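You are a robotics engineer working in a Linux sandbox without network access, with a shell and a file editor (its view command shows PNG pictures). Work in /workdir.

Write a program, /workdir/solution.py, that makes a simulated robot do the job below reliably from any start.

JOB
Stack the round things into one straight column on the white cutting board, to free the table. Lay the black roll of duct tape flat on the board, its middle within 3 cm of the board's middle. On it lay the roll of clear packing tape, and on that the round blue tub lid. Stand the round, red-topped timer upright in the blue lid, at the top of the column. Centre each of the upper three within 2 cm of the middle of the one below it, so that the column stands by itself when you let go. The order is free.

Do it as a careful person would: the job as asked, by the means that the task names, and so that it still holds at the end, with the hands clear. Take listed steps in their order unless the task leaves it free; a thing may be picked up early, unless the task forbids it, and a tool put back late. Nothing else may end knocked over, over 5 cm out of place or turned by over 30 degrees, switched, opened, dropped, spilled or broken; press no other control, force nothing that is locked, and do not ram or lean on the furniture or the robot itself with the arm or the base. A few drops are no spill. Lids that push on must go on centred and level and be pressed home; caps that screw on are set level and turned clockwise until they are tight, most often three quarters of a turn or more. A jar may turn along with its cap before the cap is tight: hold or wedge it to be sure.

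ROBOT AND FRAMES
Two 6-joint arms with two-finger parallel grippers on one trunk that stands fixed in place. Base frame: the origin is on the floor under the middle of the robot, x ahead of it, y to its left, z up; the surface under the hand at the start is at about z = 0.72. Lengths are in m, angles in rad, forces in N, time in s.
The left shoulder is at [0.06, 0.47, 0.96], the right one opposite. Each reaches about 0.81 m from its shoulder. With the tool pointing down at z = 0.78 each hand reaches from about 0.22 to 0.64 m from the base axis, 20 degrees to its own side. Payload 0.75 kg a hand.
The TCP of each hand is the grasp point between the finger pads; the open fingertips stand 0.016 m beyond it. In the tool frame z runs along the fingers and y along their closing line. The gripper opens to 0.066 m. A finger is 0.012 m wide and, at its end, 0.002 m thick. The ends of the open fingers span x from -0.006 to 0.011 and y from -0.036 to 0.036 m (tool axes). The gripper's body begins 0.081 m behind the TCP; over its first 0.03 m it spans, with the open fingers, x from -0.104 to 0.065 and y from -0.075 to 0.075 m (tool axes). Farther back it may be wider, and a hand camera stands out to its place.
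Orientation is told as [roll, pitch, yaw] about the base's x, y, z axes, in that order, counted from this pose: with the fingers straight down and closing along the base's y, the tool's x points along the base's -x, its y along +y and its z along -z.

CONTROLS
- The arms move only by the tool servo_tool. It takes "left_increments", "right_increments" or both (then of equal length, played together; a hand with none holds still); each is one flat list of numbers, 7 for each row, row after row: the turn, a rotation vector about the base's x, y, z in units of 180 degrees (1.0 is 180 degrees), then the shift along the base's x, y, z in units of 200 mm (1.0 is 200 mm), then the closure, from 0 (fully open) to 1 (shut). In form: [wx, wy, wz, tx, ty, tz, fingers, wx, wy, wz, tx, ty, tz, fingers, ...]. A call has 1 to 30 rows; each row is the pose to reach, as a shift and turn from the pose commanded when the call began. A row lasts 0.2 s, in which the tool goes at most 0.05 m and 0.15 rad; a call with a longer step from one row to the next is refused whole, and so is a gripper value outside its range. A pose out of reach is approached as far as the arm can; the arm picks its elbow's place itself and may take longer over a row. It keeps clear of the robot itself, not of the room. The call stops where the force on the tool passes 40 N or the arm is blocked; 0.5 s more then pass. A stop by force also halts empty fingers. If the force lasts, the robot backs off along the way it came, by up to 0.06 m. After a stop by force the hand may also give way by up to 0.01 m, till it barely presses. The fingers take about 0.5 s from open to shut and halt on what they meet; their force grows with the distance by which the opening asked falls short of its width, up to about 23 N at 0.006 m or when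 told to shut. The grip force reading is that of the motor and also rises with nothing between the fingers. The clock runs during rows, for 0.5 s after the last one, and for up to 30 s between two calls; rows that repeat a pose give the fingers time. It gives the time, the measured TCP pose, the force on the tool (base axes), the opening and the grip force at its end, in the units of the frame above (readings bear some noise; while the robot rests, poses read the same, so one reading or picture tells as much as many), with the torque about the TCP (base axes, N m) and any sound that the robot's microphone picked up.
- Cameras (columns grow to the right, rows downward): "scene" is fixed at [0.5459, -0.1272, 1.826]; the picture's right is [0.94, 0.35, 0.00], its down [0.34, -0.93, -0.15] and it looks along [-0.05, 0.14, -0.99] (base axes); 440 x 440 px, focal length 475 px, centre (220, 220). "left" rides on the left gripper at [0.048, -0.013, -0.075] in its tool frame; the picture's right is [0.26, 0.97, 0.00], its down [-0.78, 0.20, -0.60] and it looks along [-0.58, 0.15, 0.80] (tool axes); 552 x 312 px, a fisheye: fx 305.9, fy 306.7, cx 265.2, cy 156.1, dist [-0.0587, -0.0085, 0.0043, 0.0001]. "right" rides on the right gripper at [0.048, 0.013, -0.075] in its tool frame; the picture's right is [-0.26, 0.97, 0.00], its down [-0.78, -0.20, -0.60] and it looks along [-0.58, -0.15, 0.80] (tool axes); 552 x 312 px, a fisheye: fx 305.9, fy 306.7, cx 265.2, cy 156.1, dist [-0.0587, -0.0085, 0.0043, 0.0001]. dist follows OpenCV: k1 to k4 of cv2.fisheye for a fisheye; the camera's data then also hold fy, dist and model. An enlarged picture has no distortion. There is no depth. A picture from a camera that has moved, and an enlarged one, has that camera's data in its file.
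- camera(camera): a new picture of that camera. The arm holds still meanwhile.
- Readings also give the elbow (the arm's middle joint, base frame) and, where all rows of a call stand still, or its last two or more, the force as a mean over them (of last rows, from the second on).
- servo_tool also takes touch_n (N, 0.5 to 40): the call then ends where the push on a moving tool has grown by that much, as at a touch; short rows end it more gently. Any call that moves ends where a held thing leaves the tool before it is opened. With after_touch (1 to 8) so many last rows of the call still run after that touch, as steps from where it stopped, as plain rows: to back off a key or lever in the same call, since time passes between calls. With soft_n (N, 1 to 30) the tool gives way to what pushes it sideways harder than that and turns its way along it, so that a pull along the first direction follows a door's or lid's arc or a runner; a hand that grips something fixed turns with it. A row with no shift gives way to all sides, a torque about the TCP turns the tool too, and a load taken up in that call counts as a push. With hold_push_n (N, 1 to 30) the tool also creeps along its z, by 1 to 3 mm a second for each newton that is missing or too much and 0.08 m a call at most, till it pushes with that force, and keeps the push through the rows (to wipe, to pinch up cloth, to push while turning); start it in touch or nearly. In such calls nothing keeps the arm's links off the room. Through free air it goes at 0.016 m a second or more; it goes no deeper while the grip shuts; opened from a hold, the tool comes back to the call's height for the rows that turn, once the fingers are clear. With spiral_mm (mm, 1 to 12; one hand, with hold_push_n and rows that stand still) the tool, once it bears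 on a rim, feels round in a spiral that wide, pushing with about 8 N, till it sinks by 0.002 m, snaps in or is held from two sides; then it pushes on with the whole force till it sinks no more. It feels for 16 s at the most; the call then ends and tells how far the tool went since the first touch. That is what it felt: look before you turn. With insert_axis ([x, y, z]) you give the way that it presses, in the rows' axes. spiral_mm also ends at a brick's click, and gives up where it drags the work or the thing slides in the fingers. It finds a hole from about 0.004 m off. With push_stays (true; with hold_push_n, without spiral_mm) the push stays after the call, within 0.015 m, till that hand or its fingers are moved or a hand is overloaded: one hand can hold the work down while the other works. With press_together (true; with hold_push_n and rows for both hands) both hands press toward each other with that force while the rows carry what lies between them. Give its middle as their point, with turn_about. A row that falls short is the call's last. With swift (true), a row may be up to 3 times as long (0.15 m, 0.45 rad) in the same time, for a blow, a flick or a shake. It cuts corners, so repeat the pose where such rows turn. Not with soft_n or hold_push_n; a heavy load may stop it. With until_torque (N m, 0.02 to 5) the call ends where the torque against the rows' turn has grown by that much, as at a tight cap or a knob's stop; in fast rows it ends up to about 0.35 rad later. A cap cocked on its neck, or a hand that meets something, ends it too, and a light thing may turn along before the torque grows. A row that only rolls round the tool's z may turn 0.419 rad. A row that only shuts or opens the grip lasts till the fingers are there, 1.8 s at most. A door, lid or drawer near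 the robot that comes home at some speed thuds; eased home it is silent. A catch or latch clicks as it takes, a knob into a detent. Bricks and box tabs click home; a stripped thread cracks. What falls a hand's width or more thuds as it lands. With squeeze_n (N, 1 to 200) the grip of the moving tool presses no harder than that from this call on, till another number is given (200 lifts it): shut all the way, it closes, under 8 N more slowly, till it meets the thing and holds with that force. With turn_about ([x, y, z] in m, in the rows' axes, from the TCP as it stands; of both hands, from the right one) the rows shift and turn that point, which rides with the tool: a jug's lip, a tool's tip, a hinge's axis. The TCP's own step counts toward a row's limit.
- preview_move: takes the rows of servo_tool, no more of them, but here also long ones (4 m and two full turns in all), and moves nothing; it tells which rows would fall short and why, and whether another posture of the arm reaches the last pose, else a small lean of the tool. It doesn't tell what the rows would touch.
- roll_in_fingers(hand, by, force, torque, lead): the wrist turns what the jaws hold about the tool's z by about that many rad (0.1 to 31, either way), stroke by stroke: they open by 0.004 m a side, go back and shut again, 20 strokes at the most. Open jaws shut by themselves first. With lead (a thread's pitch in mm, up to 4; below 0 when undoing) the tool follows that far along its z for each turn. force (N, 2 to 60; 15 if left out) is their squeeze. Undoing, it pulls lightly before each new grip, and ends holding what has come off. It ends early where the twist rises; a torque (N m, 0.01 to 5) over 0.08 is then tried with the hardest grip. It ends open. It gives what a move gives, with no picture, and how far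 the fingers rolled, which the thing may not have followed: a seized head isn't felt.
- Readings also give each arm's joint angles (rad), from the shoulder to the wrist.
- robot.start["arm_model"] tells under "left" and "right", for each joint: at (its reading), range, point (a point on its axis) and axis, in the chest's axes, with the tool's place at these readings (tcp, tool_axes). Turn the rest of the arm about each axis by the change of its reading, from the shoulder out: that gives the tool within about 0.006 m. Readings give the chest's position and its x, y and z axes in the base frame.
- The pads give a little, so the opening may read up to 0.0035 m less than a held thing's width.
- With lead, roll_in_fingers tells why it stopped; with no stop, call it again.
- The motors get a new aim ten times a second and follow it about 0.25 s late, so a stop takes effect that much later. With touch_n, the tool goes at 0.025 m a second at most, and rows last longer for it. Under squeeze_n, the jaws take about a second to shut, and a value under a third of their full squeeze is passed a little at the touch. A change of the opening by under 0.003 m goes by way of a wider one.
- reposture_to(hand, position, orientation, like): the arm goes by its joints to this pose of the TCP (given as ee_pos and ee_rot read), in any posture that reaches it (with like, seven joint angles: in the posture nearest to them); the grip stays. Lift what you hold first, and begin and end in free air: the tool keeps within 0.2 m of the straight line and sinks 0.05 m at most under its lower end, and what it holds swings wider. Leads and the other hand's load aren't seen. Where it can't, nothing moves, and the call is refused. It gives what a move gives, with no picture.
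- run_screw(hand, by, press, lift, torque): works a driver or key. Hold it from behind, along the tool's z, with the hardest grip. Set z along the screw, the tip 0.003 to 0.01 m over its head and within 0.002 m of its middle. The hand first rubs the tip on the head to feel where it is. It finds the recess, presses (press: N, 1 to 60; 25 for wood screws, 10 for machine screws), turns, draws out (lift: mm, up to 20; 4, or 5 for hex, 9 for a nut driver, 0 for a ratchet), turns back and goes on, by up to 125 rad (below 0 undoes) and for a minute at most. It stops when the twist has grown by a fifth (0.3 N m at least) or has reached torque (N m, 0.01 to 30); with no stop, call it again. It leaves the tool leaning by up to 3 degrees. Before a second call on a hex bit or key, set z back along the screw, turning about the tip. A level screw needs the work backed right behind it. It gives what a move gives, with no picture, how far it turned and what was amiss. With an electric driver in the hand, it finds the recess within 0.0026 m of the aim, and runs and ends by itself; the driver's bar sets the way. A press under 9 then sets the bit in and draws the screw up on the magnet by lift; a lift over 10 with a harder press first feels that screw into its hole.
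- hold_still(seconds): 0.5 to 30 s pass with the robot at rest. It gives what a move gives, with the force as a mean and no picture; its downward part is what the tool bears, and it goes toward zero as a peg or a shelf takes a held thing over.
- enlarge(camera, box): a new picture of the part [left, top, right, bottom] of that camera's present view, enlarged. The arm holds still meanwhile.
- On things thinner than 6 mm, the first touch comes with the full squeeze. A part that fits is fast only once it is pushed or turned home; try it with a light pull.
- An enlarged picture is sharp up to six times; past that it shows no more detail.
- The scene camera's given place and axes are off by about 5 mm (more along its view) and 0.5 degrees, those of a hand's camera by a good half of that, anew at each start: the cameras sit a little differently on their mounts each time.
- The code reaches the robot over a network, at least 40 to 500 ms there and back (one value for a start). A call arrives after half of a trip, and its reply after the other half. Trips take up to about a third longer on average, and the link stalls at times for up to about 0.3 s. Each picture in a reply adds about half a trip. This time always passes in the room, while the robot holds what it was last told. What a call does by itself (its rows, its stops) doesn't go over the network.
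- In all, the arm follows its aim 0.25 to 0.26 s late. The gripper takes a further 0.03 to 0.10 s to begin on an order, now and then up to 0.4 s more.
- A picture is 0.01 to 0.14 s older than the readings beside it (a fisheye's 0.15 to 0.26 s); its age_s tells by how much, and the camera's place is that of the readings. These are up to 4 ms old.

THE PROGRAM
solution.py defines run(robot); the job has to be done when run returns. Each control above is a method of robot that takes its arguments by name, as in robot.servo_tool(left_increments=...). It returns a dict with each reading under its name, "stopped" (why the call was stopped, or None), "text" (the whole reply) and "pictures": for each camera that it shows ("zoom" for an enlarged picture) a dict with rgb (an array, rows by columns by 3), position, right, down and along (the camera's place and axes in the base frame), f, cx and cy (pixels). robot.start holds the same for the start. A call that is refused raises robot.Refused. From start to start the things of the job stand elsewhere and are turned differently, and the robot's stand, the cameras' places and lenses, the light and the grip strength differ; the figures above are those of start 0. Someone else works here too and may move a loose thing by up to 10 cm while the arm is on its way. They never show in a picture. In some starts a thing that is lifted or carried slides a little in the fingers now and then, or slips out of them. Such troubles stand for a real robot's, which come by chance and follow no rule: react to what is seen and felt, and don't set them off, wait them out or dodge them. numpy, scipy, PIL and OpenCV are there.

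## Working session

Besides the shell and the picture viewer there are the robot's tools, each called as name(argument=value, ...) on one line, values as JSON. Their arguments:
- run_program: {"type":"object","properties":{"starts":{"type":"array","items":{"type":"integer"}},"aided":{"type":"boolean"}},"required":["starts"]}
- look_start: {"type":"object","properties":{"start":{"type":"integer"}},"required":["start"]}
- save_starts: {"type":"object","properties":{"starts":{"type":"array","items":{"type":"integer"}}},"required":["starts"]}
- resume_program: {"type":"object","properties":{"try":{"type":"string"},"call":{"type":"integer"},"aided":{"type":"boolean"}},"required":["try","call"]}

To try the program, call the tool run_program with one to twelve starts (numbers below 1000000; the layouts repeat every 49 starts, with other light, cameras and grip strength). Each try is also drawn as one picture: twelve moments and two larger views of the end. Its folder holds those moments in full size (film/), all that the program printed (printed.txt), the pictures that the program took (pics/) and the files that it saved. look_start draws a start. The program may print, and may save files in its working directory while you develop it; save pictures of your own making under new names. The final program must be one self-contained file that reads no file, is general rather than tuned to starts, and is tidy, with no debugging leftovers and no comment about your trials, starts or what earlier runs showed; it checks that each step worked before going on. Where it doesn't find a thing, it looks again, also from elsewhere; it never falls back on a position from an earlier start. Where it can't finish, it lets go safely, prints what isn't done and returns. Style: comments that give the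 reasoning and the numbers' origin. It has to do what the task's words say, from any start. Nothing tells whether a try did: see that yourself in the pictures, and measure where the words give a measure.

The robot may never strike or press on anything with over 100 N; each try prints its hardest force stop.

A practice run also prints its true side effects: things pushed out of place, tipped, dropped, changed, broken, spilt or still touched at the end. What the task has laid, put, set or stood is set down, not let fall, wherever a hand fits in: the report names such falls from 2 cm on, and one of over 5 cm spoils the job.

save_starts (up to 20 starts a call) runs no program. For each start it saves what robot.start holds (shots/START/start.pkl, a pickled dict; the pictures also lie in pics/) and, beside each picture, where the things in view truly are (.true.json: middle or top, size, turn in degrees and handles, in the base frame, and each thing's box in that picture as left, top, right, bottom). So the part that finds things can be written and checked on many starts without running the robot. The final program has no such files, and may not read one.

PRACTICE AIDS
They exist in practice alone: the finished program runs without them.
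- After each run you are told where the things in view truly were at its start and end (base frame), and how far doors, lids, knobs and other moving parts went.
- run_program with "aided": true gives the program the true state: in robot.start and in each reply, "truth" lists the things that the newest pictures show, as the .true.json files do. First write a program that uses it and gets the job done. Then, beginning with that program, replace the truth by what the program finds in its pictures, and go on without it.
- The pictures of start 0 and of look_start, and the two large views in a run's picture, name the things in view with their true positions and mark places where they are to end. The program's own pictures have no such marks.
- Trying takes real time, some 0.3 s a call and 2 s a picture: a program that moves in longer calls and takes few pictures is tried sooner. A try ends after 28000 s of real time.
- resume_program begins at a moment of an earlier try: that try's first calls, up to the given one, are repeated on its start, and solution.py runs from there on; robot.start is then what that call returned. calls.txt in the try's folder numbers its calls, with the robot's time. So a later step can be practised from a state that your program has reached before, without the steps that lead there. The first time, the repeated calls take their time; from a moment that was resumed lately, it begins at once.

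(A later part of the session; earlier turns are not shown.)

```bash
cd /workdir && cat src/10_head.py src/20_vision.py src/30_things.py
```

```text
"""Stack duct tape, packing tape, tub lid and timer into one column on the cutting board.

Each thing is found in the scene camera, measured again in the hand camera just before it is
gripped, carried low, set down by feel and measured once more where it stands. The rolls and the
lid are wider than the gripper and are pinched at their wall; the timer is gripped across its
middle. Where no single arm reaches both ends of the way, the thing changes hands on the board.
"""
from collections import namedtuple
from dataclasses import dataclass

import cv2
import numpy as np
from scipy.optimize import least_squares
from scipy.spatial.transform import Rotation

TABLE_Z = 0.72                  # given with the task
BOARD_Z = TABLE_Z + 0.0115      # the board is 11.5 mm thick
FULL_OPEN = 0.066               # the gripper's widest opening
UP = np.array([0.0, 0.0, 1.0])


class Trouble(Exception):
    """A step did not work out; the text says what was seen or felt."""


def unit(v):
    return v / np.linalg.norm(v, axis=-1, keepdims=True)


def at_height(point, z):
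    return np.array([point[0], point[1], z])


def apart(a, b):
    """Distance between two places as seen from above."""
    return float(np.hypot(a[0] - b[0], a[1] - b[1]))


def flat(points):
    """Places as seen from above, as complex numbers: a product with exp(1j * angle) turns them."""
    points = np.asarray(points)
    return points[..., 0] + 1j * points[..., 1]


def ring_of(radius, count):
    """Points on a level circle round the origin."""
    angle = np.linspace(0, 2 * np.pi, count, endpoint=False)
    return radius * np.stack([np.cos(angle), np.sin(angle), np.zeros(count)], axis=1)


# ----------------------------------------------------------------------------------------------
# Seeing: known outlines are laid onto the edges in a picture
# ----------------------------------------------------------------------------------------------

GREY, BLUE, RED = range(3)                  # the tones of a picture
MORE, LESS, EITHER = range(3)               # the kinds of edge: more or less of its tone inside


class View:
    """A picture and its camera. Colours count as shares of the bright table's, which undoes any cast."""

    def __init__(self, picture, position=None, axes=None):
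        self.picture = picture
        self.position = np.array(picture["position"] if position is None else position, float)
        self.axes = np.array([picture[k] for k in ("right", "down", "along")] if axes is None else axes, float)
        rgb = cv2.GaussianBlur(picture["rgb"].astype(np.float32), (0, 0), 0.7)
        rgb /= np.maximum(np.percentile(rgb, 85, axis=(0, 1)), 40.0)
        red, green, blue = np.moveaxis(rgb, 2, 0)
        grey = rgb.mean(axis=2)
        self.tones = np.stack([grey, (blue - red) / (grey + 0.5), red - green])     # blue counts in shade too
        self.clear = np.zeros(red.shape, np.uint8)      # 1 where neither border nor finger is in the way
        self.clear[3:-3, 3:-3] = 1

    def project(self, points):
        c = self.picture
        v = (points - self.position) @ self.axes.T
        if c.get("model") == "fisheye":
            radius = np.hypot(v[..., 0], v[..., 1]) + 1e-9
            angle = np.minimum(np.arctan2(radius, v[..., 2]), 1.5)
            scale = angle * (1 + sum(k * angle ** (2 * i + 2) for i, k in enumerate(c["dist"]))) / radius
        else:
            scale = 1.0 / np.maximum(v[..., 2], 1e-3)
        return v[..., :2] * scale[..., None] * [c["f"], c.get("fy", c["f"])] + [c["cx"], c["cy"]]

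    def scale_at(self, point):
        """Pixels for each metre at this point's distance."""
        return self.picture["f"] / np.linalg.norm(point - self.position)

    def cells(self, pixels):
        """Row and column of these pixels, kept inside the picture."""
        rows, columns = self.clear.shape
        return (np.clip(np.rint(pixels[..., 1]), 0, rows - 1).astype(int),
                np.clip(np.rint(pixels[..., 0]), 0, columns - 1).astype(int))

    def paint(self, image, points):
        """Set the image to 0 where the convex body with these corners shows."""
        cv2.fillConvexPoly(image, cv2.convexHull(self.project(points).astype(np.int32)), 0)

    def sample(self, image, pixels):
        """The image's values at a two-dimensional array of pixels, interpolated."""
        pixels = pixels.astype(np.float32)
        return cv2.remap(image, pixels[..., 0], pixels[..., 1], cv2.INTER_LINEAR, borderMode=cv2.BORDER_REPLICATE)


@dataclass
class Outline:
    """Points on the edges of a shape, in its own frame; each field has one entry for each point."""
    points: np.ndarray
    along: np.ndarray       # the edge's direction
    outward: np.ndarray     # across the edge, away from the inside
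    faces: np.ndarray       # normals of the two faces that meet here; seen if just one faces the camera
    tone: np.ndarray
    kind: np.ndarray
    contrast: np.ndarray    # the least change of tone that counts as this edge
    main: np.ndarray        # whether the edge is sure to show, so that a fit can be judged by it

    @classmethod
    def of(cls, points, along, outward, tone, kind, contrast, main=True, faces=None):
        count = len(points)
        if faces is None:
            faces = np.tile([UP, -UP], (count, 1, 1))
        vectors = (np.broadcast_to(v, (count, 3)) for v in (points, along, outward))
        return cls(*vectors, faces, *(np.full(count, x) for x in (tone, kind, contrast, main)))

    def __add__(self, other):
        return Outline(*(np.concatenate(pair) for pair in zip(vars(self).values(), vars(other).values())))

    def seen(self, view, place, turn):
        """Pixels, outward normals and visibility of the points; `place` may be a list of places."""
        points = np.asarray(place)[..., None, :] + self.points @ turn.T
        pixels = view.project(points)
        along = view.project(points + 1e-3 * self.along @ turn.T) - pixels
        outward = view.project(points + 1e-3 * self.outward @ turn.T) - pixels
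        normals = unit(along[..., ::-1] * [1, -1] + 1e-9)
        normals *= np.where((normals * outward).sum(-1, keepdims=True) < 0, -1, 1)
        facing = ((view.position - points)[..., None, :] * (self.faces @ turn.T)).sum(-1) > 0
        shows = facing[..., 0] != facing[..., 1]
        return pixels, normals, shows, view.clear[view.cells(pixels)] > 0


def rim(radius, height, tone, kind, contrast, main=True, faces=None):
    """A level circle. `faces` gives the slopes (degrees) of the normals of the faces that meet in it."""
    outward = ring_of(1.0, 56)
    if faces is not None:
        faces = np.stack([np.cos(a) * outward + np.sin(a) * UP for a in np.radians(faces)], axis=1)
    return Outline.of(radius * outward + height * UP, np.cross(UP, outward), outward, tone, kind, contrast, main, faces)


def stroke(start, end, outward, count, kind, contrast):
    """A straight grey edge."""
    start, end = np.array(start, float), np.array(end, float)
    points = start + np.linspace(0, 1, count)[:, None] * (end - start)
    return Outline.of(points, unit(end - start), np.array(outward, float), GREY, kind, contrast)


def likely_places(view, outline, places, step, count, turns=(np.eye(3),)):
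    """The few (place, turn) pairs of a grid at which the outline meets the most edges that run its way."""
    if len(places) == 0:
        return []
    size = 2 * int(np.ceil(0.6 * step * view.scale_at(places.mean(axis=0)))) + 1
    blot = cv2.getStructuringElement(cv2.MORPH_ELLIPSE, (size, size))
    directions = np.arange(16) * np.pi / 8
    slopes = np.zeros((3, 16, *view.clear.shape), np.float32)
    for tone in set(outline.tone):
        dx, dy = (cv2.Sobel(view.tones[tone], cv2.CV_32F, *order) / 4 for order in ((1, 0), (0, 1)))
        strength, direction = np.hypot(dx, dy), np.arctan2(dy, dx)
        for i, way in enumerate(directions):
            slopes[tone, i] = cv2.dilate((strength * (np.cos(direction - way) > 0.93)).astype(np.float32), blot)
    scores = np.zeros((len(turns), len(places)))
    for t, turn in enumerate(turns):
        for first in range(0, len(places), 2000):
            pixels, normals, shows, clear = outline.seen(view, places[first:first + 2000], turn)
            way = np.rint(np.arctan2(normals[..., 1], normals[..., 0]) * 8 / np.pi).astype(int)
            cells = view.cells(pixels)
            rising = slopes[(outline.tone, way % 16, *cells)] * (outline.kind != MORE)
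            falling = slopes[(outline.tone, (way + 8) % 16, *cells)] * (outline.kind != LESS)
            slope = np.maximum(rising, falling)
            worth = slope / (slope + outline.contrast) * (shows & clear)
            # Hidden points count a little against a place, or a scrap of edge at the border would win.
            scores[t, first:first + 2000] = worth.sum(-1) / (1 + (shows * np.where(clear, 1.0, 0.4)).sum(-1))
    best = []
    for _ in range(count):
        t, i = np.unravel_index(np.argmax(scores), scores.shape)
        if scores[t, i] <= 0:
            break
        best.append((places[i], turns[t]))
        scores[:, np.linalg.norm(places - places[i], axis=1) < 3.5 * step] = 0
    return best


def nearest_edges(view, outline, pixels, normals, reach):
    """For each point, how far along its normal (px) its edge lies, and whether there is one."""
    offsets = np.arange(-reach - 1.5, reach + 1.51, 0.5)
    line = pixels[:, None] + offsets[:, None] * normals[:, None]
    values = np.choose(outline.tone[:, None], [view.sample(tone, line) for tone in view.tones])
    fall = values[:, :-6] - values[:, 6:]       # across 3 px, about the blur of an edge
    response = np.choose(outline.kind[:, None], [fall, -fall, np.abs(fall)])
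    offsets = offsets[3:-3]
    peaks = (response[:, 1:-1] >= response[:, :-2]) & (response[:, 1:-1] >= response[:, 2:])
    best = np.argmax(response[:, 1:-1] * peaks * np.exp(-(offsets[1:-1] / reach) ** 2), axis=1) + 1
    before, peak, after = (response[np.arange(len(best)), best + i] for i in (-1, 0, 1))
    between = np.clip((after - before) / (2 * np.maximum(2 * peak - before - after, 1e-6)), -1, 1)
    return offsets[best] + 0.5 * between, (peak > outline.contrast) & (peak >= np.maximum(before, after))


Fit = namedtuple("Fit", "place turn support in_view matches")


def snap(view, outline, place, turn, freedom):
    """Pull the outline onto the picture's edges.

    `freedom` tells how far it is expected to shift along (m) and turn about (rad) x, y and z.
    The fit's support is the share of the main points in view that end within 1.2 px of an edge.
    """
    def posed(x):
        change = x * freedom
        return place + change[:3], Rotation.from_rotvec(change[3:]).as_matrix() @ turn

    x = np.zeros(6)
    for reach in (9, 6, 4, 3, 3):
        pixels, normals, shows, clear = outline.seen(view, *posed(x))
        offsets, found = nearest_edges(view, outline, pixels, normals, reach)
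        use = shows & clear & found
        if use.sum() < 10:
            return Fit(place, turn, 0.0, 0.0, 0)
        goals = pixels[use] + offsets[use, None] * normals[use]

        def misfit(x, points=outline.points[use], goals=goals, normals=normals[use], soft=reach / 4):
            where, turned = posed(x)
            miss = ((view.project(where + points @ turned.T) - goals) * normals).sum(-1)
            return np.r_[np.sign(miss) * soft * np.sqrt(np.log1p((miss / soft) ** 2)), x]

        x = least_squares(misfit, x, max_nfev=15).x
    pixels, normals, shows, clear = outline.seen(view, *posed(x))
    offsets, found = nearest_edges(view, outline, pixels, normals, 3)
    matched = shows & clear & found & (np.abs(offsets) < 1.2)
    main, judged = shows & outline.main, shows & clear & outline.main
    return Fit(*posed(x), (matched & main).sum() / max(judged.sum(), 1), judged.sum() / max(main.sum(), 1), matched.sum())


def grid(low, high, step, heights):
    xs, ys = (np.arange(low[i], high[i] + step / 2, step) for i in (0, 1))
    return np.stack(np.meshgrid(xs, ys, heights), axis=-1).reshape(-1, 3)


# ----------------------------------------------------------------------------------------------
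# The things. Sizes and tones were measured in close pictures. A place is the middle of a foot.
# ----------------------------------------------------------------------------------------------

@dataclass(eq=False)
class Thing:
    name: str
    radius: float
    height: float
    seat: float             # height at which the next thing rests on it
    wall: float             # radius of the middle of the pinched wall; 0 if gripped across
    tip_height: float       # how high over its foot the fingertips grip
    opening: float          # how far the fingers are open as they reach round it
    held_width: tuple       # the opening's range with the thing in the fingers
    top: np.ndarray         # points on its top
    tones: tuple            # the top's ranges of GREY, BLUE and RED
    outline: Outline

    def hull(self, place, margin):
        return np.concatenate([place + ring_of(self.radius + margin, 24) + z * UP for z in (0, self.height)])

    def has_colour(self, view, places):
        """For each place, whether most of what shows of the top would have the thing's colour."""
        cells = view.cells(view.project(np.asarray(places)[..., None, :] + self.top))
        low, high = np.transpose(self.tones)
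        tones, clear = np.moveaxis(view.tones, 0, 2)[cells], view.clear[cells] > 0
        return (((tones > low) & (tones < high)).all(-1) & clear).sum(-1) > 0.6 * clear.sum(-1)

    def fit(self, view, places, step, freedom):
        """The best fit near one of these places, or None if the thing shows at none of them."""
        places = places[self.has_colour(view, places)]
        fits = [snap(view, self.outline, *start, freedom) for start in likely_places(view, self.outline, places, step, 3)]
        # The things' own edges give a support of 0.8 to 1, chance edges of 0.5 at the most.
        fits = [f for f in fits if f.support > 0.7 and f.in_view > 0.3 and self.has_colour(view, f.place)]
        return max(fits, key=lambda f: f.matches, default=None)


ANY, NEUTRAL = (-9, 9), (-0.15, 0.15)
TOP_EDGE, FOOT_EDGE, FAR_INSIDE = (90, 0), (0, -90), (180, -90)

DUCT_TAPE = Thing(
    "duct tape", radius=0.0575, height=0.048, seat=0.048,
    wall=0.048, tip_height=0.018, opening=FULL_OPEN, held_width=(0.012, 0.036),
    top=ring_of(0.049, 12) + 0.048 * UP, tones=((0, 0.68), NEUTRAL, NEUTRAL),
    outline=rim(0.0411, 0.048, GREY, MORE, 0.06)                        # the cardboard core against the black
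    + rim(0.0575, 0.048, GREY, LESS, 0.06, faces=TOP_EDGE)
    + rim(0.0575, 0.0, GREY, LESS, 0.06, main=False, faces=FOOT_EDGE))
PACKING_TAPE = Thing(
    "packing tape", radius=0.0525, height=0.048, seat=0.048,
    wall=0.045, tip_height=0.018, opening=FULL_OPEN, held_width=(0.008, 0.032),
    top=ring_of(0.046, 12) + 0.048 * UP, tones=((0.55, 9), NEUTRAL, NEUTRAL),
    outline=rim(0.040, 0.048, GREY, LESS, 0.03)                         # the core's dark end; the film hardly shows
    + rim(0.0378, 0.048, GREY, MORE, 0.03, main=False, faces=FAR_INSIDE)
    + rim(0.039, 0.0, GREY, LESS, 0.04, main=False, faces=FAR_INSIDE)
    + rim(0.0525, 0.048, GREY, EITHER, 0.02, main=False)
    + rim(0.0525, 0.0, GREY, EITHER, 0.02, main=False, faces=FOOT_EDGE))
LID = Thing(
    "tub lid", radius=0.055, height=0.018, seat=0.004,
    wall=0.054, tip_height=0.008, opening=0.03, held_width=(0.0008, 0.010),
    top=ring_of(0.044, 12) + 0.005 * UP, tones=(ANY, (0.15, 9), ANY),
    outline=rim(0.0546, 0.018, BLUE, MORE, 0.04, faces=TOP_EDGE)
    + rim(0.0544, 0.018, GREY, EITHER, 0.03, main=False, faces=FOOT_EDGE)   # the glossy wall may mirror the table
    + rim(0.0539, 0.003, BLUE, MORE, 0.04, main=False, faces=FOOT_EDGE))
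TIMER = Thing(
    "timer", radius=0.031, height=0.062, seat=0.062,
    wall=0.0, tip_height=0.016, opening=FULL_OPEN, held_width=(0.052, 0.0645),
    top=ring_of(0.015, 12) + 0.061 * UP, tones=(ANY, ANY, (0.25, 9)),
    outline=rim(0.0309, 0.0502, RED, MORE, 0.08, faces=(10, -90))       # the red cap's foot and rounded shoulder
    + rim(0.0295, 0.0557, RED, MORE, 0.08, faces=(10, 55))
    + rim(0.026, 0.0586, RED, MORE, 0.08, faces=(55, 90)))
COLUMN = [DUCT_TAPE, PACKING_TAPE, LID, TIMER]


def level_of(thing):
    """The height of the thing's foot in the finished column."""
    return BOARD_Z + sum(lower.seat for lower in COLUMN[:COLUMN.index(thing)])


BOARD_HALF = np.array([0.23, 0.157])


def board_outline():
    """The straight parts of the top face's edges; the corners are rounded over 0.025 m."""
    x, y = BOARD_HALF
    strokes = []
    for s in (1, -1):
        strokes += [stroke([0.025 - x, s * y, 0], [x - 0.025, s * y, 0], [0, s, 0], 20, MORE, 0.03),
                    stroke([s * x, 0.025 - y, 0], [s * x, y - 0.025, 0], [s, 0, 0], 14, MORE, 0.03)]
    return sum(strokes[1:], strokes[0])


def finger_outline():
    """The open fingers as their camera sees them, in tool axes: end, far inner edge, near outer edge."""
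    strokes = []
    for s in (1, -1):
        strokes += [stroke([-0.0009, s * 0.033, 0.016], [0.0068, s * 0.033, 0.016], [0, -s, 0], 6, LESS, 0.08),
                    stroke([-0.0026, s * 0.0332, 0.014], [-0.0161, s * 0.0369, -0.024], [0, -s, 0], 14, LESS, 0.08),
                    stroke([0.008, s * 0.036, 0.015], [0.012, s * 0.0436, -0.004], [1, 0, 1], 12, LESS, 0.08)]
    return sum(strokes[1:], strokes[0])


def finger_hull(side, opening, depths):
    """Corners of one finger's cross-sections at these distances behind its tip, in tool axes."""
    return np.array([[x, side * (opening / 2 + y), 0.016 - d] for d in depths
                     for x in (-0.002 - 0.36 * d, 0.008 + 0.25 * d) for y in (0.1 * d, 0.003 + 0.45 * d)])


BOARD, FINGERS = board_outline(), finger_outline()
```

```bash
cd /workdir && cat src/40_arm.py src/50_plan.py
```

```text
# ----------------------------------------------------------------------------------------------
# The arms
# ----------------------------------------------------------------------------------------------

TOOL_DOWN = np.diag([-1.0, 1.0, -1.0])      # the tool's axes at roll = pitch = yaw = 0
JOINTS = [0, 1, 3, 4, 5, 6]                 # the third of the seven readings is no real joint
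# Friction leaves each joint this far (rad) behind its command. Measured in free air, and taken
# a tenth smaller: too little is made up by the next correction, too much would overshoot.
JOINT_LAG = np.array([0.0025, 0.016, 0.008, 0.002, 0.0035, 0.003])
# Shoulder and elbow also sag under the arm's weight: rad for each metre that the tool stands out.
JOINT_SAG = np.array([0.0, 0.03, 0.025, 0.0, 0.0, 0.0])


class Pose(namedtuple("Pose", "point heading tilt")):
    """A pose of the TCP with a level closing line.

    The fingers lean by `tilt` from straight down towards the compass direction `heading`.
    Leaning about the closing line keeps the pads upright, so what they hold stays level.
    """

    @property
    def axes(self):
        ch, sh, ct, st = np.cos(self.heading), np.sin(self.heading), np.cos(self.tilt), np.sin(self.tilt)
        return np.array([[-ch * ct, -sh, ch * st], [-sh * ct, ch, sh * st], [-st, 0.0, -ct]])

    @property
    def ahead(self):
        return np.array([np.cos(self.heading), np.sin(self.heading), 0.0])

    @property
    def left(self):
        return np.array([-np.sin(self.heading), np.cos(self.heading), 0.0])

    def shifted(self, by):
        return self._replace(point=self.point + by)

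    def towards(self, other, share):
        return Pose(*(a + (b - a) * share for a, b in zip(self, other)))


class Arm:
    """One arm: its kinematics, its readings, and moves that allow for the joints' friction."""

    def __init__(self, robot, name, readings):
        self.robot, self.name, self.readings = robot, name, readings
        self.side = 1 if name == "left" else -1
        model = robot.start["arm_model"][name]
        chest, turn = np.array(robot.start["chest position"]), np.array(robot.start["chest axes"])
        self.rest = np.array(model["at"])[JOINTS]
        self.pivots = chest + np.array(model["point"])[JOINTS] @ turn
        self.spindles = unit(np.array(model["axis"])[JOINTS] @ turn)
        self.rest_tcp = chest + np.array(model["tcp"]) @ turn
        self.rest_axes = Rotation.from_matrix((np.array(model["tool_axes"]) @ turn).T).as_matrix()
        self.shoulder, elbow, wrist = self.pivots[[1, 2, 4]]
        self.upper_arm = np.linalg.norm(elbow - self.shoulder)
        self.forearm = np.linalg.norm(wrist - elbow)
        self.hand_length = np.linalg.norm(self.rest_tcp - wrist)
        # How far from upright the upper arm leans with its joint at the end of its range.
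        lean = np.arccos((elbow - self.shoulder)[2] / self.upper_arm)
        self.lean_limit = lean + model["range"][1][1] - model["at"][1]
        self.lag = np.zeros(6)
        self.opening = FULL_OPEN

    @property
    def point(self):
        return np.array(self.readings[self.name + "_ee_pos"])

    @property
    def axes(self):
        return Rotation.from_euler("xyz", self.readings[self.name + "_ee_rot"]).as_matrix() @ TOOL_DOWN

    @property
    def pose(self):
        axes = self.axes
        heading = np.arctan2(-axes[0, 1], axes[1, 1])
        return Pose(self.point, heading, np.arctan2(-axes[2, 0], -axes[2, 2]))

    @property
    def width(self):
        return self.readings[self.name + "_width"]

    @property
    def joints(self):
        return np.array(self.readings[self.name + "_joint angles"])[JOINTS]

    def forward(self, joints):
        """The TCP's place, axes and Jacobian at these joint angles."""
        turn, shift, pivots, spindles = np.eye(3), np.zeros(3), [], []
        steps = Rotation.from_rotvec(self.spindles * (joints - self.rest)[:, None]).as_matrix()
        for step, pivot, spindle in zip(steps, self.pivots, self.spindles):
            pivots.append(turn @ pivot + shift)
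            spindles.append(turn @ spindle)
            shift = shift + turn @ (pivot - step @ pivot)
            turn = turn @ step
        point = turn @ self.rest_tcp + shift
        jacobian = np.vstack([np.cross(spindles, point - np.array(pivots)).T, np.transpose(spindles)])
        return point, turn @ self.rest_axes, jacobian

    def command_for(self, joints, lag):
        """The place and axes that must be commanded for the joints to come to rest at these angles."""
        return self.forward(joints + lag + JOINT_SAG * self.forward(joints)[2][2])[:2]

    def inverse(self, pose, joints):
        """The joint angles for this pose that lie nearest to the given ones."""
        for _ in range(20):
            point, axes, jacobian = self.forward(joints)
            miss = np.r_[pose.point - point, Rotation.from_matrix(pose.axes @ axes.T).as_rotvec()]
            if np.abs(miss).max() < 1e-5:
                break
            step = np.linalg.solve(jacobian.T @ jacobian + 1e-5 * np.eye(6), jacobian.T @ miss)
            joints = joints + np.clip(step, -0.2, 0.2)
        return joints

    def wrist_of(self, pose):
        """The wrist's centre at this pose, from the shoulder."""
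        return pose.point - self.hand_length * pose.axes[:, 2] - self.shoulder

    def span(self, height):
        """How far out the wrist may go at this height over the shoulder.

        15 mm short of a straight elbow, where the arm would be hard to steer, and 0.05 rad short
        of the shoulder's end stop, which limits it when the wrist is low.
        """
        stretch = np.sqrt((self.upper_arm + self.forearm - 0.015) ** 2 - height ** 2)
        lean = self.lean_limit - 0.05
        drop = np.clip(self.upper_arm * np.cos(lean) - height, 0.0, self.forearm)
        return np.minimum(stretch, self.upper_arm * np.sin(lean) + np.sqrt(self.forearm ** 2 - drop ** 2))

    def forearm_slope(self, out, height):
        """How steeply the forearm points down with the wrist so far out and so high."""
        distance = np.hypot(out, height)
        cosine = (distance ** 2 + self.forearm ** 2 - self.upper_arm ** 2) / (2 * distance * self.forearm)
        return np.arccos(np.clip(cosine, -1, 1)) - np.arctan2(height, out)

    def reach_left(self, pose):
        """By how much (m) the arm could reach farther out; negative if the pose is too far."""
        wrist = self.wrist_of(pose)
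        return self.span(wrist[2]) - np.hypot(wrist[0], wrist[1])

    def within_reach(self, pose):
        """The pose itself or, if it is too far, the nearest one at the same height."""
        return pose.shifted(min(self.reach_left(pose), 0.0) * unit(at_height(self.wrist_of(pose), 0.0)))

    def send(self, rows, **options):
        closure = 1.0 - self.opening / FULL_OPEN
        flat = [float(x) for row in rows for x in (*(row[:3] / np.pi), *(row[3:] / 0.2), closure)]
        try:
            reply = self.robot.servo_tool(**{self.name + "_increments": flat}, **options)
        except self.robot.Refused as refusal:
            raise Trouble(f"a move of the {self.name} arm was refused: {refusal}") from None
        self.readings.update(reply)
        if reply["stopped"]:
            self.lag = np.zeros(6)      # a stop puts the command back to where the tool is
            raise Trouble(reply["stopped"])

    def play(self, poses):
        """Run through these poses, one a row, with each joint's lag added to its command."""
        joints, lag = self.joints, self.lag
        start, start_axes = self.command_for(joints, lag)
        rows, last = [], np.zeros(6)
        for pose in poses:
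            before, joints = joints, self.inverse(self.within_reach(pose), joints)
            # The lag turns round with the joint, within the first 2 mm or so of the way.
            lag = np.clip(lag + 8.0 * (joints - before), -JOINT_LAG, JOINT_LAG)
            point, axes = self.command_for(joints, lag)
            row = np.r_[Rotation.from_matrix(axes @ start_axes.T).as_rotvec(), point - start]
            # A row may turn 0.15 rad and go 0.05 m at the most.
            parts = int(max(np.linalg.norm((row - last)[:3]) / 0.14, np.linalg.norm((row - last)[3:]) / 0.048)) + 1
            rows += [last + (row - last) * (i + 1) / parts for i in range(parts)]
            last = row
        rows.append(last)               # one row at rest lets the arm settle
        done = np.zeros(6)
        for first in range(0, len(rows), 30):
            batch = rows[first:first + 30]
            undo = Rotation.from_rotvec(done[:3]).inv()
            self.send([np.r_[(Rotation.from_rotvec(r[:3]) * undo).as_rotvec(), r[3:] - done[3:]] for r in batch])
            done = batch[-1]
        self.lag = np.clip(joints + lag - self.joints, -JOINT_LAG, JOINT_LAG)

    def follow(self, waypoints, speed):
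        """Go through the waypoints at about this speed (m/s), with a soft start and stop."""
        poses = [self.pose, *waypoints]
        # A turn counts as the way that a point 0.25 m out would go.
        legs = [max(np.linalg.norm(b.point - a.point), 0.25 * np.hypot(b.heading - a.heading, b.tilt - a.tilt), 1e-6)
                for a, b in zip(poses, poses[1:])]
        way = np.r_[0.0, np.cumsum(legs)]
        count = int(way[-1] / (0.2 * speed)) + 2
        rows = np.arange(count)
        pace = np.minimum(np.minimum(rows + 1, count - rows), 3.0)
        path = []
        for place in np.interp(np.cumsum(pace) / pace.sum() * way[-1], way, np.arange(len(poses))):
            i = min(int(place), len(poses) - 2)
            path.append(poses[i].towards(poses[i + 1], place - i))
        self.play(path)

    def settle(self, pose, within, blocked=0.03):
        """Correct what is left of a move, three times at the most."""
        for _ in range(3):
            miss = np.linalg.norm(self.within_reach(pose).point - self.point)
            if miss < within:
                return
            if miss > blocked:
                raise Trouble(f"the {self.name} hand stopped {miss * 1000:.0f} mm short of its aim")
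            self.play([pose])

    def set_fingers(self, opening, rows=4):
        self.opening = opening
        self.send([np.zeros(6)] * rows)




# ----------------------------------------------------------------------------------------------
# Planning: which hand takes a thing, how it leans and heads, and how high it carries
# ----------------------------------------------------------------------------------------------

TILTS = np.arange(0.0, 1.06, 0.075)             # more lean reaches farther, till the gripper meets the table
HEADINGS = np.radians(np.arange(-130, 131, 5))
CLEARANCE = 0.028                               # a long move errs by 1 cm, and a pinched ring droops as much
RELAY_COST = 1.0                                # the unit of all costs: one more grip and set-down

Obstacle = namedtuple("Obstacle", "place radius top")
Plan = namedtuple("Plan", "cost arm tilt side pick_heading goal place_heading")


def hand_points(opening):
    """Points on the fingers, the gripper's body (as given with the task) and the wrist, in tool axes."""
    fingers = [finger_hull(side, opening, np.arange(0.0, 0.081, 0.02)) for side in (1, -1)]
    body = [[x, y, -0.081] for x in (-0.104, -0.06, -0.02, 0.02, 0.065) for y in np.linspace(-0.075, 0.075, 5)]
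    back = [[0.065, y, z] for y in (-0.04, 0.0, 0.04) for z in (-0.07, -0.11, -0.15, -0.2)]
    return np.concatenate([*fingers, body, back])


def grip_offset(thing, tilt, side):
    """The TCP's place from the thing's, for heading 0.

    A leaning finger meets a round wall at both ends of the part that dips into the ring. That part
    is kept under 5 cm long, to fit the hole, and is centred on it, or closing would shove the ring.
    """
    finger = finger_hull(1, 0.0, np.arange(0.0, 0.08, 0.002)) @ Pose(0, 0.0, tilt).axes.T
    over_tip = finger[:, 2] - finger[:, 2].min()
    if not thing.wall:
        return np.array([0.0, 0.0, thing.tip_height - finger[:, 2].min()])
    depth = min(thing.height - thing.tip_height, 0.045 / np.tan(tilt + 0.245))      # 0.245: the finger's taper
    dipped = finger[over_tip < depth, 0]
    return np.array([-(dipped.min() + dipped.max()) / 2, side * thing.wall, thing.height - depth - finger[:, 2].min()])


def about_z(angle):
    return Rotation.from_rotvec(angle * UP).as_matrix()


def grip_pose(thing, place, heading, tilt, side):
    return Pose(place + about_z(heading) @ grip_offset(thing, tilt, side), heading, tilt)


def shortfall(value, enough, least):
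    """A cost that grows from 0 at `enough` to 1 at `least`, and is endless below that."""
    share = np.maximum((enough - value) / (enough - least), 0.0)
    return np.where(share > 1, np.inf, share ** 2)


def grip_costs(arm, thing, places, tilt, side, obstacles):
    """How awkward it is to hold the thing at each place of the scene (rows) with each heading (columns)."""
    offset, lean, turns = grip_offset(thing, tilt, side), Pose(0, 0.0, tilt).axes, np.exp(1j * HEADINGS)
    wrist = offset - arm.hand_length * lean[:, 2]
    out = flat(arm.from_scene(places) - arm.shoulder)[:, None] + turns * flat(wrist)
    height = (places - arm.shoulder)[:, 2:] + wrist[2]
    swing = np.angle(turns / out)           # of the heading out of the arm's own plane
    # With the hand in line with the forearm, the wrist's joints would have to spin round.
    bend = np.pi / 2 - np.arctan(np.tan(tilt) * np.cos(swing)) - arm.forearm_slope(np.abs(out), height)
    costs = ((tilt - 0.25) ** 2 + 0.15 * swing ** 2     # a slight lean gives the camera its best view
             + shortfall(-np.abs(swing), -1.2, -1.7) + shortfall(bend, 0.35, 0.1)
             + shortfall(arm.span(height + 0.02) - np.abs(out), 0.035, 0.0) + shortfall(np.abs(out), 0.26, 0.18))
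    hand = offset + hand_points(thing.opening) @ lean.T
    costs += shortfall(hand[hand[:, 0] < -0.06, 2].min() + places[:, 2:] - TABLE_Z, 0.035, 0.012)
    for obstacle in obstacles:
        beside = np.abs(flat(places - obstacle.place)[:, None, None] + turns[:, None] * flat(hand)) - obstacle.radius
        above = places[:, 2, None, None] + hand[:, 2] - obstacle.top
        costs += 2 * shortfall(np.maximum(beside, above).min(axis=-1), 0.03, 0.004)
    return costs


def clutter_costs(thing, sighting, side):
    """For each heading, how much the close picture shows where the outer finger would come down.

    The bare table is plain. Whatever is not may be the tape's sticky loose end, or a pencil.
    """
    view, grey = sighting.view, sighting.view.tones[GREY]
    smooth = cv2.GaussianBlur(grey, (0, 0), 2.5)
    detail = np.abs(grey - smooth) / (smooth + 0.2)
    marks = (detail > 6 * np.median(detail)).astype(np.float32)     # well over the picture's grain
    view.paint(marks, thing.hull(sighting.place, 0.01))
    density = cv2.GaussianBlur(marks, (0, 0), 0.012 * view.scale_at(sighting.place))
    left = np.stack([-np.sin(HEADINGS), np.cos(HEADINGS), 0 * HEADINGS], axis=1)
    tips = sighting.place + side * (thing.wall + 0.025) * left + thing.tip_height * UP
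    # The clear loose end marks only a fiftieth of its patch, and must count in full.
    return 0.8 * np.minimum(density[view.cells(view.project(tips))] / 0.02, 1.0)


def best_headings(arms, thing, sighting, goals, obstacles, misses):
    """For each grip, the best headings and their costs: at the thing's place, then at each goal."""
    places = np.array([sighting.place, *goals])
    for side in (1, -1) if thing.wall else (0,):
        clutter = clutter_costs(thing, sighting, side) if side else 0.0
        for arm in arms:
            # What went wrong at a place is next tried from another side.
            shunned = sum(np.outer(np.abs(flat(places - place)) < 0.025, np.exp(-((HEADINGS - heading) / 0.5) ** 2))
                          for who, place, heading in misses if who is arm)
            for tilt in TILTS:
                costs = grip_costs(arm, thing, places, tilt, side, obstacles) + shunned
                costs[0] += clutter
                yield (arm, tilt, side), costs.min(axis=1), HEADINGS[costs.argmin(axis=1)]


def plan_move(arms, thing, sighting, goal, spots, obstacles, misses):
    """The best next move towards the goal: straight there, or to one of the free spots on the way.

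    Without a goal, any spot will do.
    """
    goals = [*spots] if goal is None else [*spots, goal]
    grips, costs, headings = zip(*best_headings(arms, thing, sighting, goals, obstacles, misses))
    costs = np.array(costs)
    totals = costs[:, :1] + costs[:, 1:]
    if goal is not None:
        totals[:, :-1] += RELAY_COST + (costs[:, 1:-1] + costs[:, -1:]).min(axis=0)
    if not np.isfinite(totals).any():
        raise Trouble(f"no hand has the reach and the room to move the {thing.name}")
    grip, i = np.unravel_index(np.argmin(totals), totals.shape)
    return Plan(totals[grip, i], *grips[grip], headings[grip][0], goals[i], headings[grip][i + 1])


def lift_needed(pose, points, obstacles):
    """How far the pose must rise for these points (tool axes) to pass over all obstacles."""
    points = pose.point + points @ pose.axes.T
    lifts = [o.top + CLEARANCE - points[np.abs(flat(points - o.place)) < o.radius + 0.025, 2] for o in obstacles]
    return np.concatenate([[0.0], *lifts]).max()


def way_over(start, end, lowest, points, obstacles):
    """Waypoints from over `start` to over `end`, no higher than the obstacles make it."""
    shares = np.linspace(0, 1, 25)
    poses = [start.towards(end, share) for share in shares]
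    poses = [pose._replace(point=at_height(pose.point, lowest)) for pose in poses]
    lifts = np.array([lift_needed(pose, points, obstacles) for pose in poses])
    way = shares * max(apart(start.point, end.point), 0.1 * abs(end.heading - start.heading))
    # Ramps of 60 degrees lead up to each hump, and to the heights of both ends.
    lifts[[0, -1]] = np.maximum(lifts[[0, -1]], [start.point[2] - lowest, end.point[2] - lowest])
    lifts = (lifts - 1.7 * np.abs(way[:, None] - way)).max(axis=1)
    return [pose.shifted(lift * UP) for pose, lift in zip(poses, lifts)]
```

```bash
cd /workdir && cat src/60_hand.py src/70_job.py
```

```text
# ----------------------------------------------------------------------------------------------
# The hands: looking closely, gripping, carrying and setting down
# ----------------------------------------------------------------------------------------------

TRAVEL_Z = 0.94         # for empty hands: over the finished column (0.89) and all else on the table
HAND_FREEDOM = np.array([0.01, 0.01, 0.01, 0.05, 0.05, 0.0])    # a hand's camera is off by about 3 degrees


class Hand(Arm):
    """An arm with its gripper and camera. Its places are those of its own readings."""

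    def __init__(self, robot, name, readings, links):
        super().__init__(robot, name, readings)
        self.links = links      # shared by both hands: (hand, place in the scene, that hand's offset there)
        picture = robot.start["pictures"][name]
        self.camera_place = (picture["position"] - self.point) @ self.axes
        self.camera_axes = View(picture).axes @ self.axes
        # The camera sits some millimetres off its given place; the fingers in its picture tell how.
        view = View(picture, self.camera_place, self.camera_axes)
        shifts = grid([-0.01, -0.01], [0.01, 0.01], 0.002, np.arange(-0.012, 0.0121, 0.002))
        fits = [snap(view, FINGERS, *start, np.array([0.01, 0.01, 0.01, 0, 0, 0]))
                for start in likely_places(view, FINGERS, shifts, 0.002, 1)]
        self.camera_shift = next((-fit.place for fit in fits if fit.support > 0.6), np.zeros(3))

    def link(self, scene_place, place):
        """Note where this hand's readings put a place of the scene; older notes from near by go."""
        self.links[:] = [link for link in self.links if apart(link[1], scene_place) > 0.08]
        self.links.append((self, scene_place, at_height(place - scene_place, 0.0)))

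    def from_scene(self, places):
        """Places of the scene in this hand's readings, judged mostly by its own and the nearest notes."""
        if not self.links:
            return places
        weights = np.stack([(2 if hand is self else 1) / (np.abs(flat(places - there)) ** 2 + 0.05 ** 2)
                            for hand, there, _ in self.links], axis=-1)
        return places + weights / weights.sum(-1, keepdims=True) @ np.array([link[2] for link in self.links])

    def look(self):
        """A picture from the hand's camera, with the fingers masked out."""
        picture = self.robot.camera(camera=self.name)["pictures"][self.name]
        axes = np.array([picture[k] for k in ("right", "down", "along")]).T @ self.camera_axes
        view = View(picture, picture["position"] + axes @ self.camera_shift)
        tcp = picture["position"] - axes @ self.camera_place
        for side in (1, -1):
            for depths in ((0.0, 0.02), (0.02, 0.04), (0.04, 0.06), (0.06, 0.075)):
                view.paint(view.clear, tcp + finger_hull(side, self.width, depths) @ axes.T)
        view.clear = cv2.erode(view.clear, np.ones((9, 9), np.uint8))
        return view

    def sight(self, thing, guess, spread, grip):
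        """The place of a level thing whose part at the offset `grip` lies where this one's does."""
        places = grid(guess - spread, guess + spread, 0.004, guess[2] + np.array([-0.009, 0.0, 0.009]))
        fit = thing.fit(self.look(), places, 0.004, HAND_FREEDOM)
        if fit is None:
            raise Trouble(f"the {self.name} hand's camera does not show the {thing.name} where it was")
        way = fit.place + fit.turn @ grip - self.point
        # A slight lean is the hand's own, which is up to 6 degrees off its readings, so the true
        # way to the thing is turned back by as much. A greater one is the thing's.
        return self.point + (way @ fit.turn if fit.turn[2, 2] > np.cos(0.11) else way) - grip

    def travel(self, pose, obstacles=()):
        """Take the empty hand up, across and down to the pose."""
        points = hand_points(FULL_OPEN)
        pose = self.within_reach(pose)
        pose = pose.shifted(lift_needed(pose, points, obstacles) * UP)
        self.follow([*way_over(self.pose, pose, TRAVEL_Z, points, obstacles), pose], 0.16)
        self.settle(pose, 0.008)

    def park(self):
        """Go out to the side, clear of the things and of the scene camera's view of them."""
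        home = Pose(np.array([0.27, self.side * 0.70, 1.0]), self.side * 0.8, 0.0)
        if np.linalg.norm(self.point - home.point) > 0.03:
            self.travel(home)
        if self.width < FULL_OPEN - 0.002:
            self.set_fingers(FULL_OPEN)

    @property
    def is_laden(self):
        """Whether the shut fingers have something between them; the lid's wall reads 1.6 mm or more."""
        return self.opening == 0.0 and self.width > 0.0008

    @staticmethod
    def way_out(thing, pose):
        """From a grip to where the open fingers are clear of the thing."""
        if thing.wall:
            return -pose.axes[:, 2] * (thing.height - thing.tip_height + 0.018) / np.cos(pose.tilt)
        # The timer leaves 2 mm to each finger. Coming from behind, a finger that touches it only
        # nudges it into line; from above it would jam on the cap.
        return 0.025 * UP - 0.05 * pose.ahead

    def pick(self, thing, scene_place, plan, obstacles):
        """Measure the thing from afar and from near by, and grip it."""
        def pose_at(place):
            return grip_pose(thing, place, plan.pick_heading, plan.tilt, plan.side)

        place = self.from_scene(scene_place)
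        grip = about_z(plan.pick_heading) @ [0.0, plan.side * thing.wall, thing.height - 0.01]
        # This far ahead of the fingers, the whole of a thing's top shows between and over them.
        far = Pose(place + thing.height * UP, plan.pick_heading, min(plan.tilt, 0.4))
        self.travel(far.shifted(-far.axes @ [-0.046, 0.0, 0.10]), obstacles)
        seen = self.sight(thing, place, 0.04, grip)
        if apart(seen, place) > 0.04:
            raise Trouble(f"the {thing.name} has been moved")
        way_out = self.way_out(thing, pose_at(seen))
        self.follow([pose_at(seen).shifted(way_out + 0.03 * UP), pose_at(seen).shifted(way_out)], 0.08)
        for _ in range(3):
            self.settle(pose_at(seen).shifted(way_out), 0.002)
            before, seen = seen, self.sight(thing, seen, 0.016, grip)
            if np.linalg.norm(seen - before) < 0.005:
                break
        self.link(scene_place, seen)
        if self.reach_left(pose_at(seen)) < -0.006:
            raise Trouble(f"the {thing.name} lies beyond the reach of this grip")
        if thing.opening < FULL_OPEN:
            self.set_fingers(thing.opening)
        self.settle(pose_at(seen).shifted(way_out), 0.002)
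        self.follow([pose_at(seen)], 0.035)
        self.settle(pose_at(seen), 0.003, blocked=0.014)
        self.set_fingers(0.0, rows=6)
        if not thing.held_width[0] < self.width < thing.held_width[1]:
            width = self.width
            self.release(thing)
            raise Trouble(f"the fingers closed to {width * 1000:.1f} mm, which is no grip on the {thing.name}")

    def carry(self, thing, pose, plan, obstacles):
        """Take the held thing, low over the table, to just over this pose."""
        offset, lean = grip_offset(thing, plan.tilt, plan.side), Pose(0, 0.0, plan.tilt).axes
        foot = np.concatenate([ring_of(thing.radius, 16), ring_of(thing.radius / 2, 6)])
        points = np.concatenate([hand_points(self.width), (foot - offset) @ lean])
        start, end = self.pose._replace(tilt=plan.tilt).shifted(0.02 * UP), pose.shifted(CLEARANCE * UP)
        self.follow([*way_over(start, end, BOARD_Z + CLEARANCE + offset[2], points, obstacles), end], 0.08)
        self.settle(end, 0.0025)

    def feel_down(self, most):
        """Lower the hand until it stays behind its command. Returns whether it did within `most`.

        The force readings are swamped by friction, but the joints are soft: at about 1 N for each
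        millimetre, 5 mm tell that the weight has been taken over, and press very little.
        """
        step, behind = 0.003, 0.0
        for _ in range(int(most / step)):
            before = self.point[2]
            self.send([np.array([0, 0, 0, 0, 0, -step])])
            # Forgetting a little at each step keeps the slow changes of friction from adding up.
            behind = max(behind + step - (before - self.point[2]) - 0.0005, 0.0)
            if behind > 0.005:
                self.send([np.array([0, 0, 0, 0, 0, behind])] * 2)
                return True
        return False

    def set_down(self, thing, pose):
        """Lower the held thing from just over this pose until it stands."""
        # The joints must be under way downward first, or their friction would feel like a touch.
        # The readings' height errs by up to 13 mm from one posture to another.
        top = self.point[2]
        for _ in range(3):
            self.follow([pose.shifted(0.014 * UP)], 0.025)
            if self.point[2] < top - 0.005:
                break
        if not self.feel_down(0.042):
            raise Trouble(f"the {thing.name} met nothing to stand on")

    def release(self, thing):
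        """Open the fingers a little, so that they drag nothing, and draw them out the way they came in."""
        pose = self.pose
        self.set_fingers(min(self.width + 0.014, FULL_OPEN))
        clear = pose.shifted(self.way_out(thing, pose))
        self.follow([clear, clear.shifted(0.02 * UP)], 0.04)

    def put(self, thing, scene_place, heading, plan, obstacles):
        """Carry the held thing to this place and leave it there. Returns where, by the readings."""
        place = self.from_scene(scene_place)
        pose = grip_pose(thing, place, heading, plan.tilt, plan.side)
        self.carry(thing, pose, plan, obstacles)
        if not self.is_laden:
            raise Trouble(f"the {thing.name} has slipped from the fingers")
        self.set_down(thing, pose)
        place = place + at_height(self.point - pose.point, 0.0)
        self.release(thing)
        return place

    def put_back(self, thing, scene_place, plan, obstacles):
        """Leave the held thing where it came from or, failing that, on what is right below."""
        try:
            self.put(thing, scene_place, plan.pick_heading, plan, obstacles)
        except Trouble:
            if self.is_laden:
                self.follow([self.pose.shifted(-0.01 * UP)], 0.025)
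                self.feel_down(self.point[2] - TABLE_Z)
                self.release(thing)

    def search(self, thing):
        """Look over this hand's side of the table from above. Returns a sighting or None."""
        places = grid(*TABLE_AREA, 0.008, [TABLE_Z + 0.005])
        for heading in self.side * np.array([0.1, -0.5, -1.0]):
            pose = Pose(at_height(self.shoulder, 1.02), heading, 0.0)
            self.travel(pose.shifted(0.32 * pose.ahead))
            view = self.look()
            fit = thing.fit(view, places[np.abs(flat(places - self.point)) < 0.5], 0.008, HAND_FREEDOM)
            if fit and abs(fit.place[2] - TABLE_Z) < 0.03:
                place = at_height(2 * fit.place - self.from_scene(fit.place), TABLE_Z)
                break
        else:
            place = None
        self.park()
        return None if place is None else Sighting(place, 0.0, view)


# ----------------------------------------------------------------------------------------------
# The scene camera
# ----------------------------------------------------------------------------------------------

Sighting = namedtuple("Sighting", "place lean view")
TABLE_AREA = ([0.15, -0.7], [0.95, 0.7])    # from the robot's bench to beyond the arms' reach


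class Scene:
    """The table as the fixed camera sees it. Its places may all be off by 2 cm, but alike."""

    def __init__(self, robot):
        self.robot = robot
        self.camera_shift = np.zeros(3)
        self.view = self.board = None

    def look(self):
        picture = self.robot.camera(camera="scene")["pictures"]["scene"]
        self.view = View(picture, picture["position"] + self.camera_shift)

    def close_up(self, place):
        """An enlarged picture of 13 cm to each side of this place."""
        half = 0.13 * self.view.scale_at(place)
        middle = np.clip(self.view.project(place), half, np.array(self.view.clear.shape[::-1]) - half)
        box = [int(round(x)) for x in (*(middle - half), *(middle + half))]
        picture = self.robot.enlarge(camera="scene", box=box)["pictures"]["zoom"]
        return View(picture, picture["position"] + self.camera_shift)

    def find_board(self):
        """Find the board in the present view. The first time, its size corrects the camera's height."""
        def best_of(starts, rise):
            fits = [snap(self.view, BOARD, *start, np.array([0.02, 0.02, rise, 0, 0, 0.1])) for start in starts]
            fits = [f for f in fits if f.support > 0.65 and f.in_view > 0.6 and abs(f.place[2] - BOARD_Z) < 0.04]
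            return max(fits, key=lambda f: f.matches, default=None)

        fit = self.board and best_of([self.board[:2]], 0.0)
        if fit is None:
            turns = [about_z(angle) for angle in np.radians(np.arange(-90, 90, 5))]
            places = grid([0.3, -0.35], [0.8, 0.35], 0.015, [BOARD_Z])
            fit = best_of(likely_places(self.view, BOARD, places, 0.015, 4, turns), 0.0 if self.board else 0.01)
        if fit is None:
            raise Trouble("the cutting board does not show in the scene camera")
        self.camera_shift += (BOARD_Z - fit.place[2]) * UP
        self.view.position += (BOARD_Z - fit.place[2]) * UP
        self.board = fit._replace(place=at_height(fit.place, BOARD_Z))

    def heights_at(self, thing, place):
        """The heights at which the thing may stand here: on table or board, or in the column."""
        on_board = (np.abs((place - self.board.place) @ self.board.turn)[:2] < BOARD_HALF).all()
        ground = BOARD_Z if on_board else TABLE_Z
        return sorted({ground, level_of(thing) if apart(place, self.board.place) < 0.14 else ground})

    def measure(self, thing, guess, spread=0.04, cover=()):
        """The thing within `spread` of the guess, from an enlarged picture, or None.

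        `cover` holds the things that hide a part of it, with their places.
        """
        view = self.close_up(guess + thing.height * UP)
        for other, place in cover:
            view.paint(view.clear, other.hull(place, 0.003))
        places = grid(guess - spread, guess + spread, 0.003, self.heights_at(thing, guess))
        fit = thing.fit(view, places, 0.003, np.array([0.01, 0.01, 0.01, 0.03, 0.03, 0]))
        if fit is None:
            return None
        # Its size in the picture tells its height within 1 cm: enough to tell what it stands on.
        top = fit.place + thing.height * fit.turn[:, 2]
        foot = top[2] - thing.height
        height = min(self.heights_at(thing, top), key=lambda z: abs(z - foot))
        if abs(height - foot) > 0.02:
            height = foot
        if height < TABLE_Z:
            return None
        ray = top - view.position
        place = at_height(top + ray * (height - foot) / ray[2], height)
        return Sighting(place, np.arccos(min(fit.turn[2, 2], 1.0)), view)

    def search(self, thing):
        """Try the likeliest places of the whole view, one after the other."""
        middle = self.board.place
        places = np.concatenate([grid(*TABLE_AREA, 0.008, [TABLE_Z]),
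                                 grid(middle - 0.06, middle + 0.06, 0.008, [level_of(thing)])])
        places = places[thing.has_colour(self.view, places)]
        sightings = (self.measure(thing, place) for place, _ in likely_places(self.view, thing.outline, places, 0.008, 4))
        return next(filter(None, sightings), None)


# ----------------------------------------------------------------------------------------------
# The job
# ----------------------------------------------------------------------------------------------

MOST_MOVES = 14         # four to eight are needed if nothing goes wrong


class Job:
    """Look, make the one move that is due, and look again, until the column stands."""

    def __init__(self, robot):
        readings, links = dict(robot.start), []
        self.hands = [Hand(robot, name, readings, links) for name in ("left", "right")]
        self.scene = Scene(robot)
        self.seen = {}                                  # each thing's latest sighting
        self.set_downs = dict.fromkeys(COLUMN, 0)       # how often each has been put on the column
        self.misses = []                                # (hand, place, heading) of grips that went wrong
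        self.last_put = None                            # (hand, thing, where by the hand's readings)

    def things_on(self, thing):
        """The things that were last seen on this one, directly or higher up."""
        place = self.seen[thing].place
        return [other for other, (there, *_) in self.seen.items()
                if apart(there, place) < 0.05 and there[2] + other.height > place[2] + thing.height]

    def find(self, thing):
        """Look where the thing was last, then all over the table, then from the hands."""
        sighting = None
        if thing in self.seen:
            cover = [(other, self.seen[other].place) for other in self.things_on(thing)]
            if cover and thing is not LID:
                return self.seen[thing]     # a roll's top does not show under a thing; the lid's rim does
            sighting = self.scene.measure(thing, self.seen[thing].place, cover=cover)
        sighting = sighting or self.scene.search(thing)
        for hand in self.hands:
            sighting = sighting or hand.search(thing)
        if sighting is None:
            raise Trouble(f"no camera shows the {thing.name} standing on the table")
        return sighting

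    def survey(self):
        """With the hands parked, bring all sightings up to date, from the column's top down."""
        for hand in self.hands:
            hand.park()
        self.scene.look()
        self.scene.find_board()
        for thing in reversed(COLUMN):
            self.seen[thing] = self.find(thing)
        if self.last_put:
            hand, thing, place = self.last_put
            if apart(hand.from_scene(self.seen[thing].place), place) < 0.03:
                hand.link(self.seen[thing].place, place)
            self.last_put = None

    def goal_of(self, thing):
        below = self.scene.board if thing is COLUMN[0] else self.seen[COLUMN[COLUMN.index(thing) - 1]]
        return at_height(below.place, level_of(thing))

    def is_in_place(self, thing):
        """Whether it stands level at its height and well within its limit (3 cm or 2 cm).

        What is off by over 0.7 of the limit is set again, once; after that 0.85 will do, which
        still leaves the 3 mm by which the pictures may err.
        """
        sighting, goal = self.seen[thing], self.goal_of(thing)
        settled = self.set_downs[thing] > 1 or self.things_on(thing)
        limit = (0.03 if thing is COLUMN[0] else 0.02) * (0.85 if settled else 0.7)
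        return apart(sighting.place, goal) < limit and abs(sighting.place[2] - goal[2]) < 0.001 and sighting.lean < 0.15

    def next_move(self):
        """The thing to move and its goal; the goal is None if the move is only to make room."""
        for level, thing in enumerate(COLUMN):
            if self.is_in_place(thing):
                continue
            goal = self.goal_of(thing)
            in_the_way = self.things_on(thing) + [
                other for other in COLUMN[level + 1:]
                if apart(self.seen[other].place, goal) < other.radius + thing.radius + 0.005]
            if in_the_way:
                return max(in_the_way, key=lambda other: self.seen[other].place[2] + other.height), None
            return thing, goal
        return None, None

    def obstacles(self, things, hand=None):
        places = [hand.from_scene(self.seen[t].place) if hand else self.seen[t].place for t in things]
        return [Obstacle(place, t.radius, place[2] + t.height) for t, place in zip(things, places)]

    def free_spots(self, thing):
        """Places on the board with room for the fingers, away from its middle and the other things."""
        board, half = self.scene.board, BOARD_HALF - thing.radius - 0.015
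        taken = [board.place] + [sighting.place for other, sighting in self.seen.items() if other is not thing]
        spots = board.place + grid(-half, half, half[1] / 3, [0.0]) @ board.turn.T
        return [spot for spot in spots if all(apart(spot, place) > thing.radius + 0.085 for place in taken)]

    def check_support(self, thing):
        """Make sure that what the thing is to stand on has not been moved meanwhile, unless the arm hides it."""
        if thing is not COLUMN[0]:
            below = COLUMN[COLUMN.index(thing) - 1]
            now = self.scene.measure(below, self.seen[below].place, spread=0.1)
            if now and apart(now.place, self.seen[below].place) > 0.01:
                raise Trouble(f"the {below.name} has been moved")

    def move(self, thing, goal):
        """One grip: take the thing to its goal, or to a spot from which another grip can."""
        sighting = self.seen[thing]
        others = [other for other in COLUMN if other is not thing]
        # What the thing stands on, or is to stand on, lies below the fingers in any case.
        beside = [other for other in others if thing not in self.things_on(other)
                  and (goal is None or apart(self.seen[other].place, goal) > 0.04)]
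        plan = plan_move(self.hands, thing, sighting, goal, self.free_spots(thing), self.obstacles(beside), self.misses)
        hand = plan.arm
        miss = (hand, sighting.place, plan.pick_heading)
        try:
            hand.pick(thing, sighting.place, plan, self.obstacles(others, hand))
            miss = (hand, plan.goal, plan.place_heading)
            if plan.goal is goal and apart(sighting.place, goal) > 0.05:
                self.check_support(thing)
            put = hand.put(thing, plan.goal, plan.place_heading, plan, self.obstacles(others, hand))
        except Trouble:
            if hand.is_laden or miss[1] is sighting.place:      # a chance slip is no fault of the plan
                self.misses.append(miss)
            if hand.is_laden:
                hand.put_back(thing, sighting.place, plan, self.obstacles(others, hand))
            raise
        self.seen[thing] = sighting._replace(place=plan.goal)
        self.set_downs[thing] += plan.goal is goal
        self.last_put = (hand, thing, put)

    def do(self):
        """Returns whether the last look showed the finished column."""
        for moves_left in range(MOST_MOVES, -1, -1):
            try:
                self.survey()
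                thing, goal = self.next_move()
                if thing is None:
                    return True
                if moves_left:
                    self.move(thing, goal)
            except Trouble as trouble:
                print(f"Looking again, since {trouble}.")
        return False


def run(robot):
    job = Job(robot)
    if job.do():
        print("The column stands.")
    else:
        print("Not done.")
```

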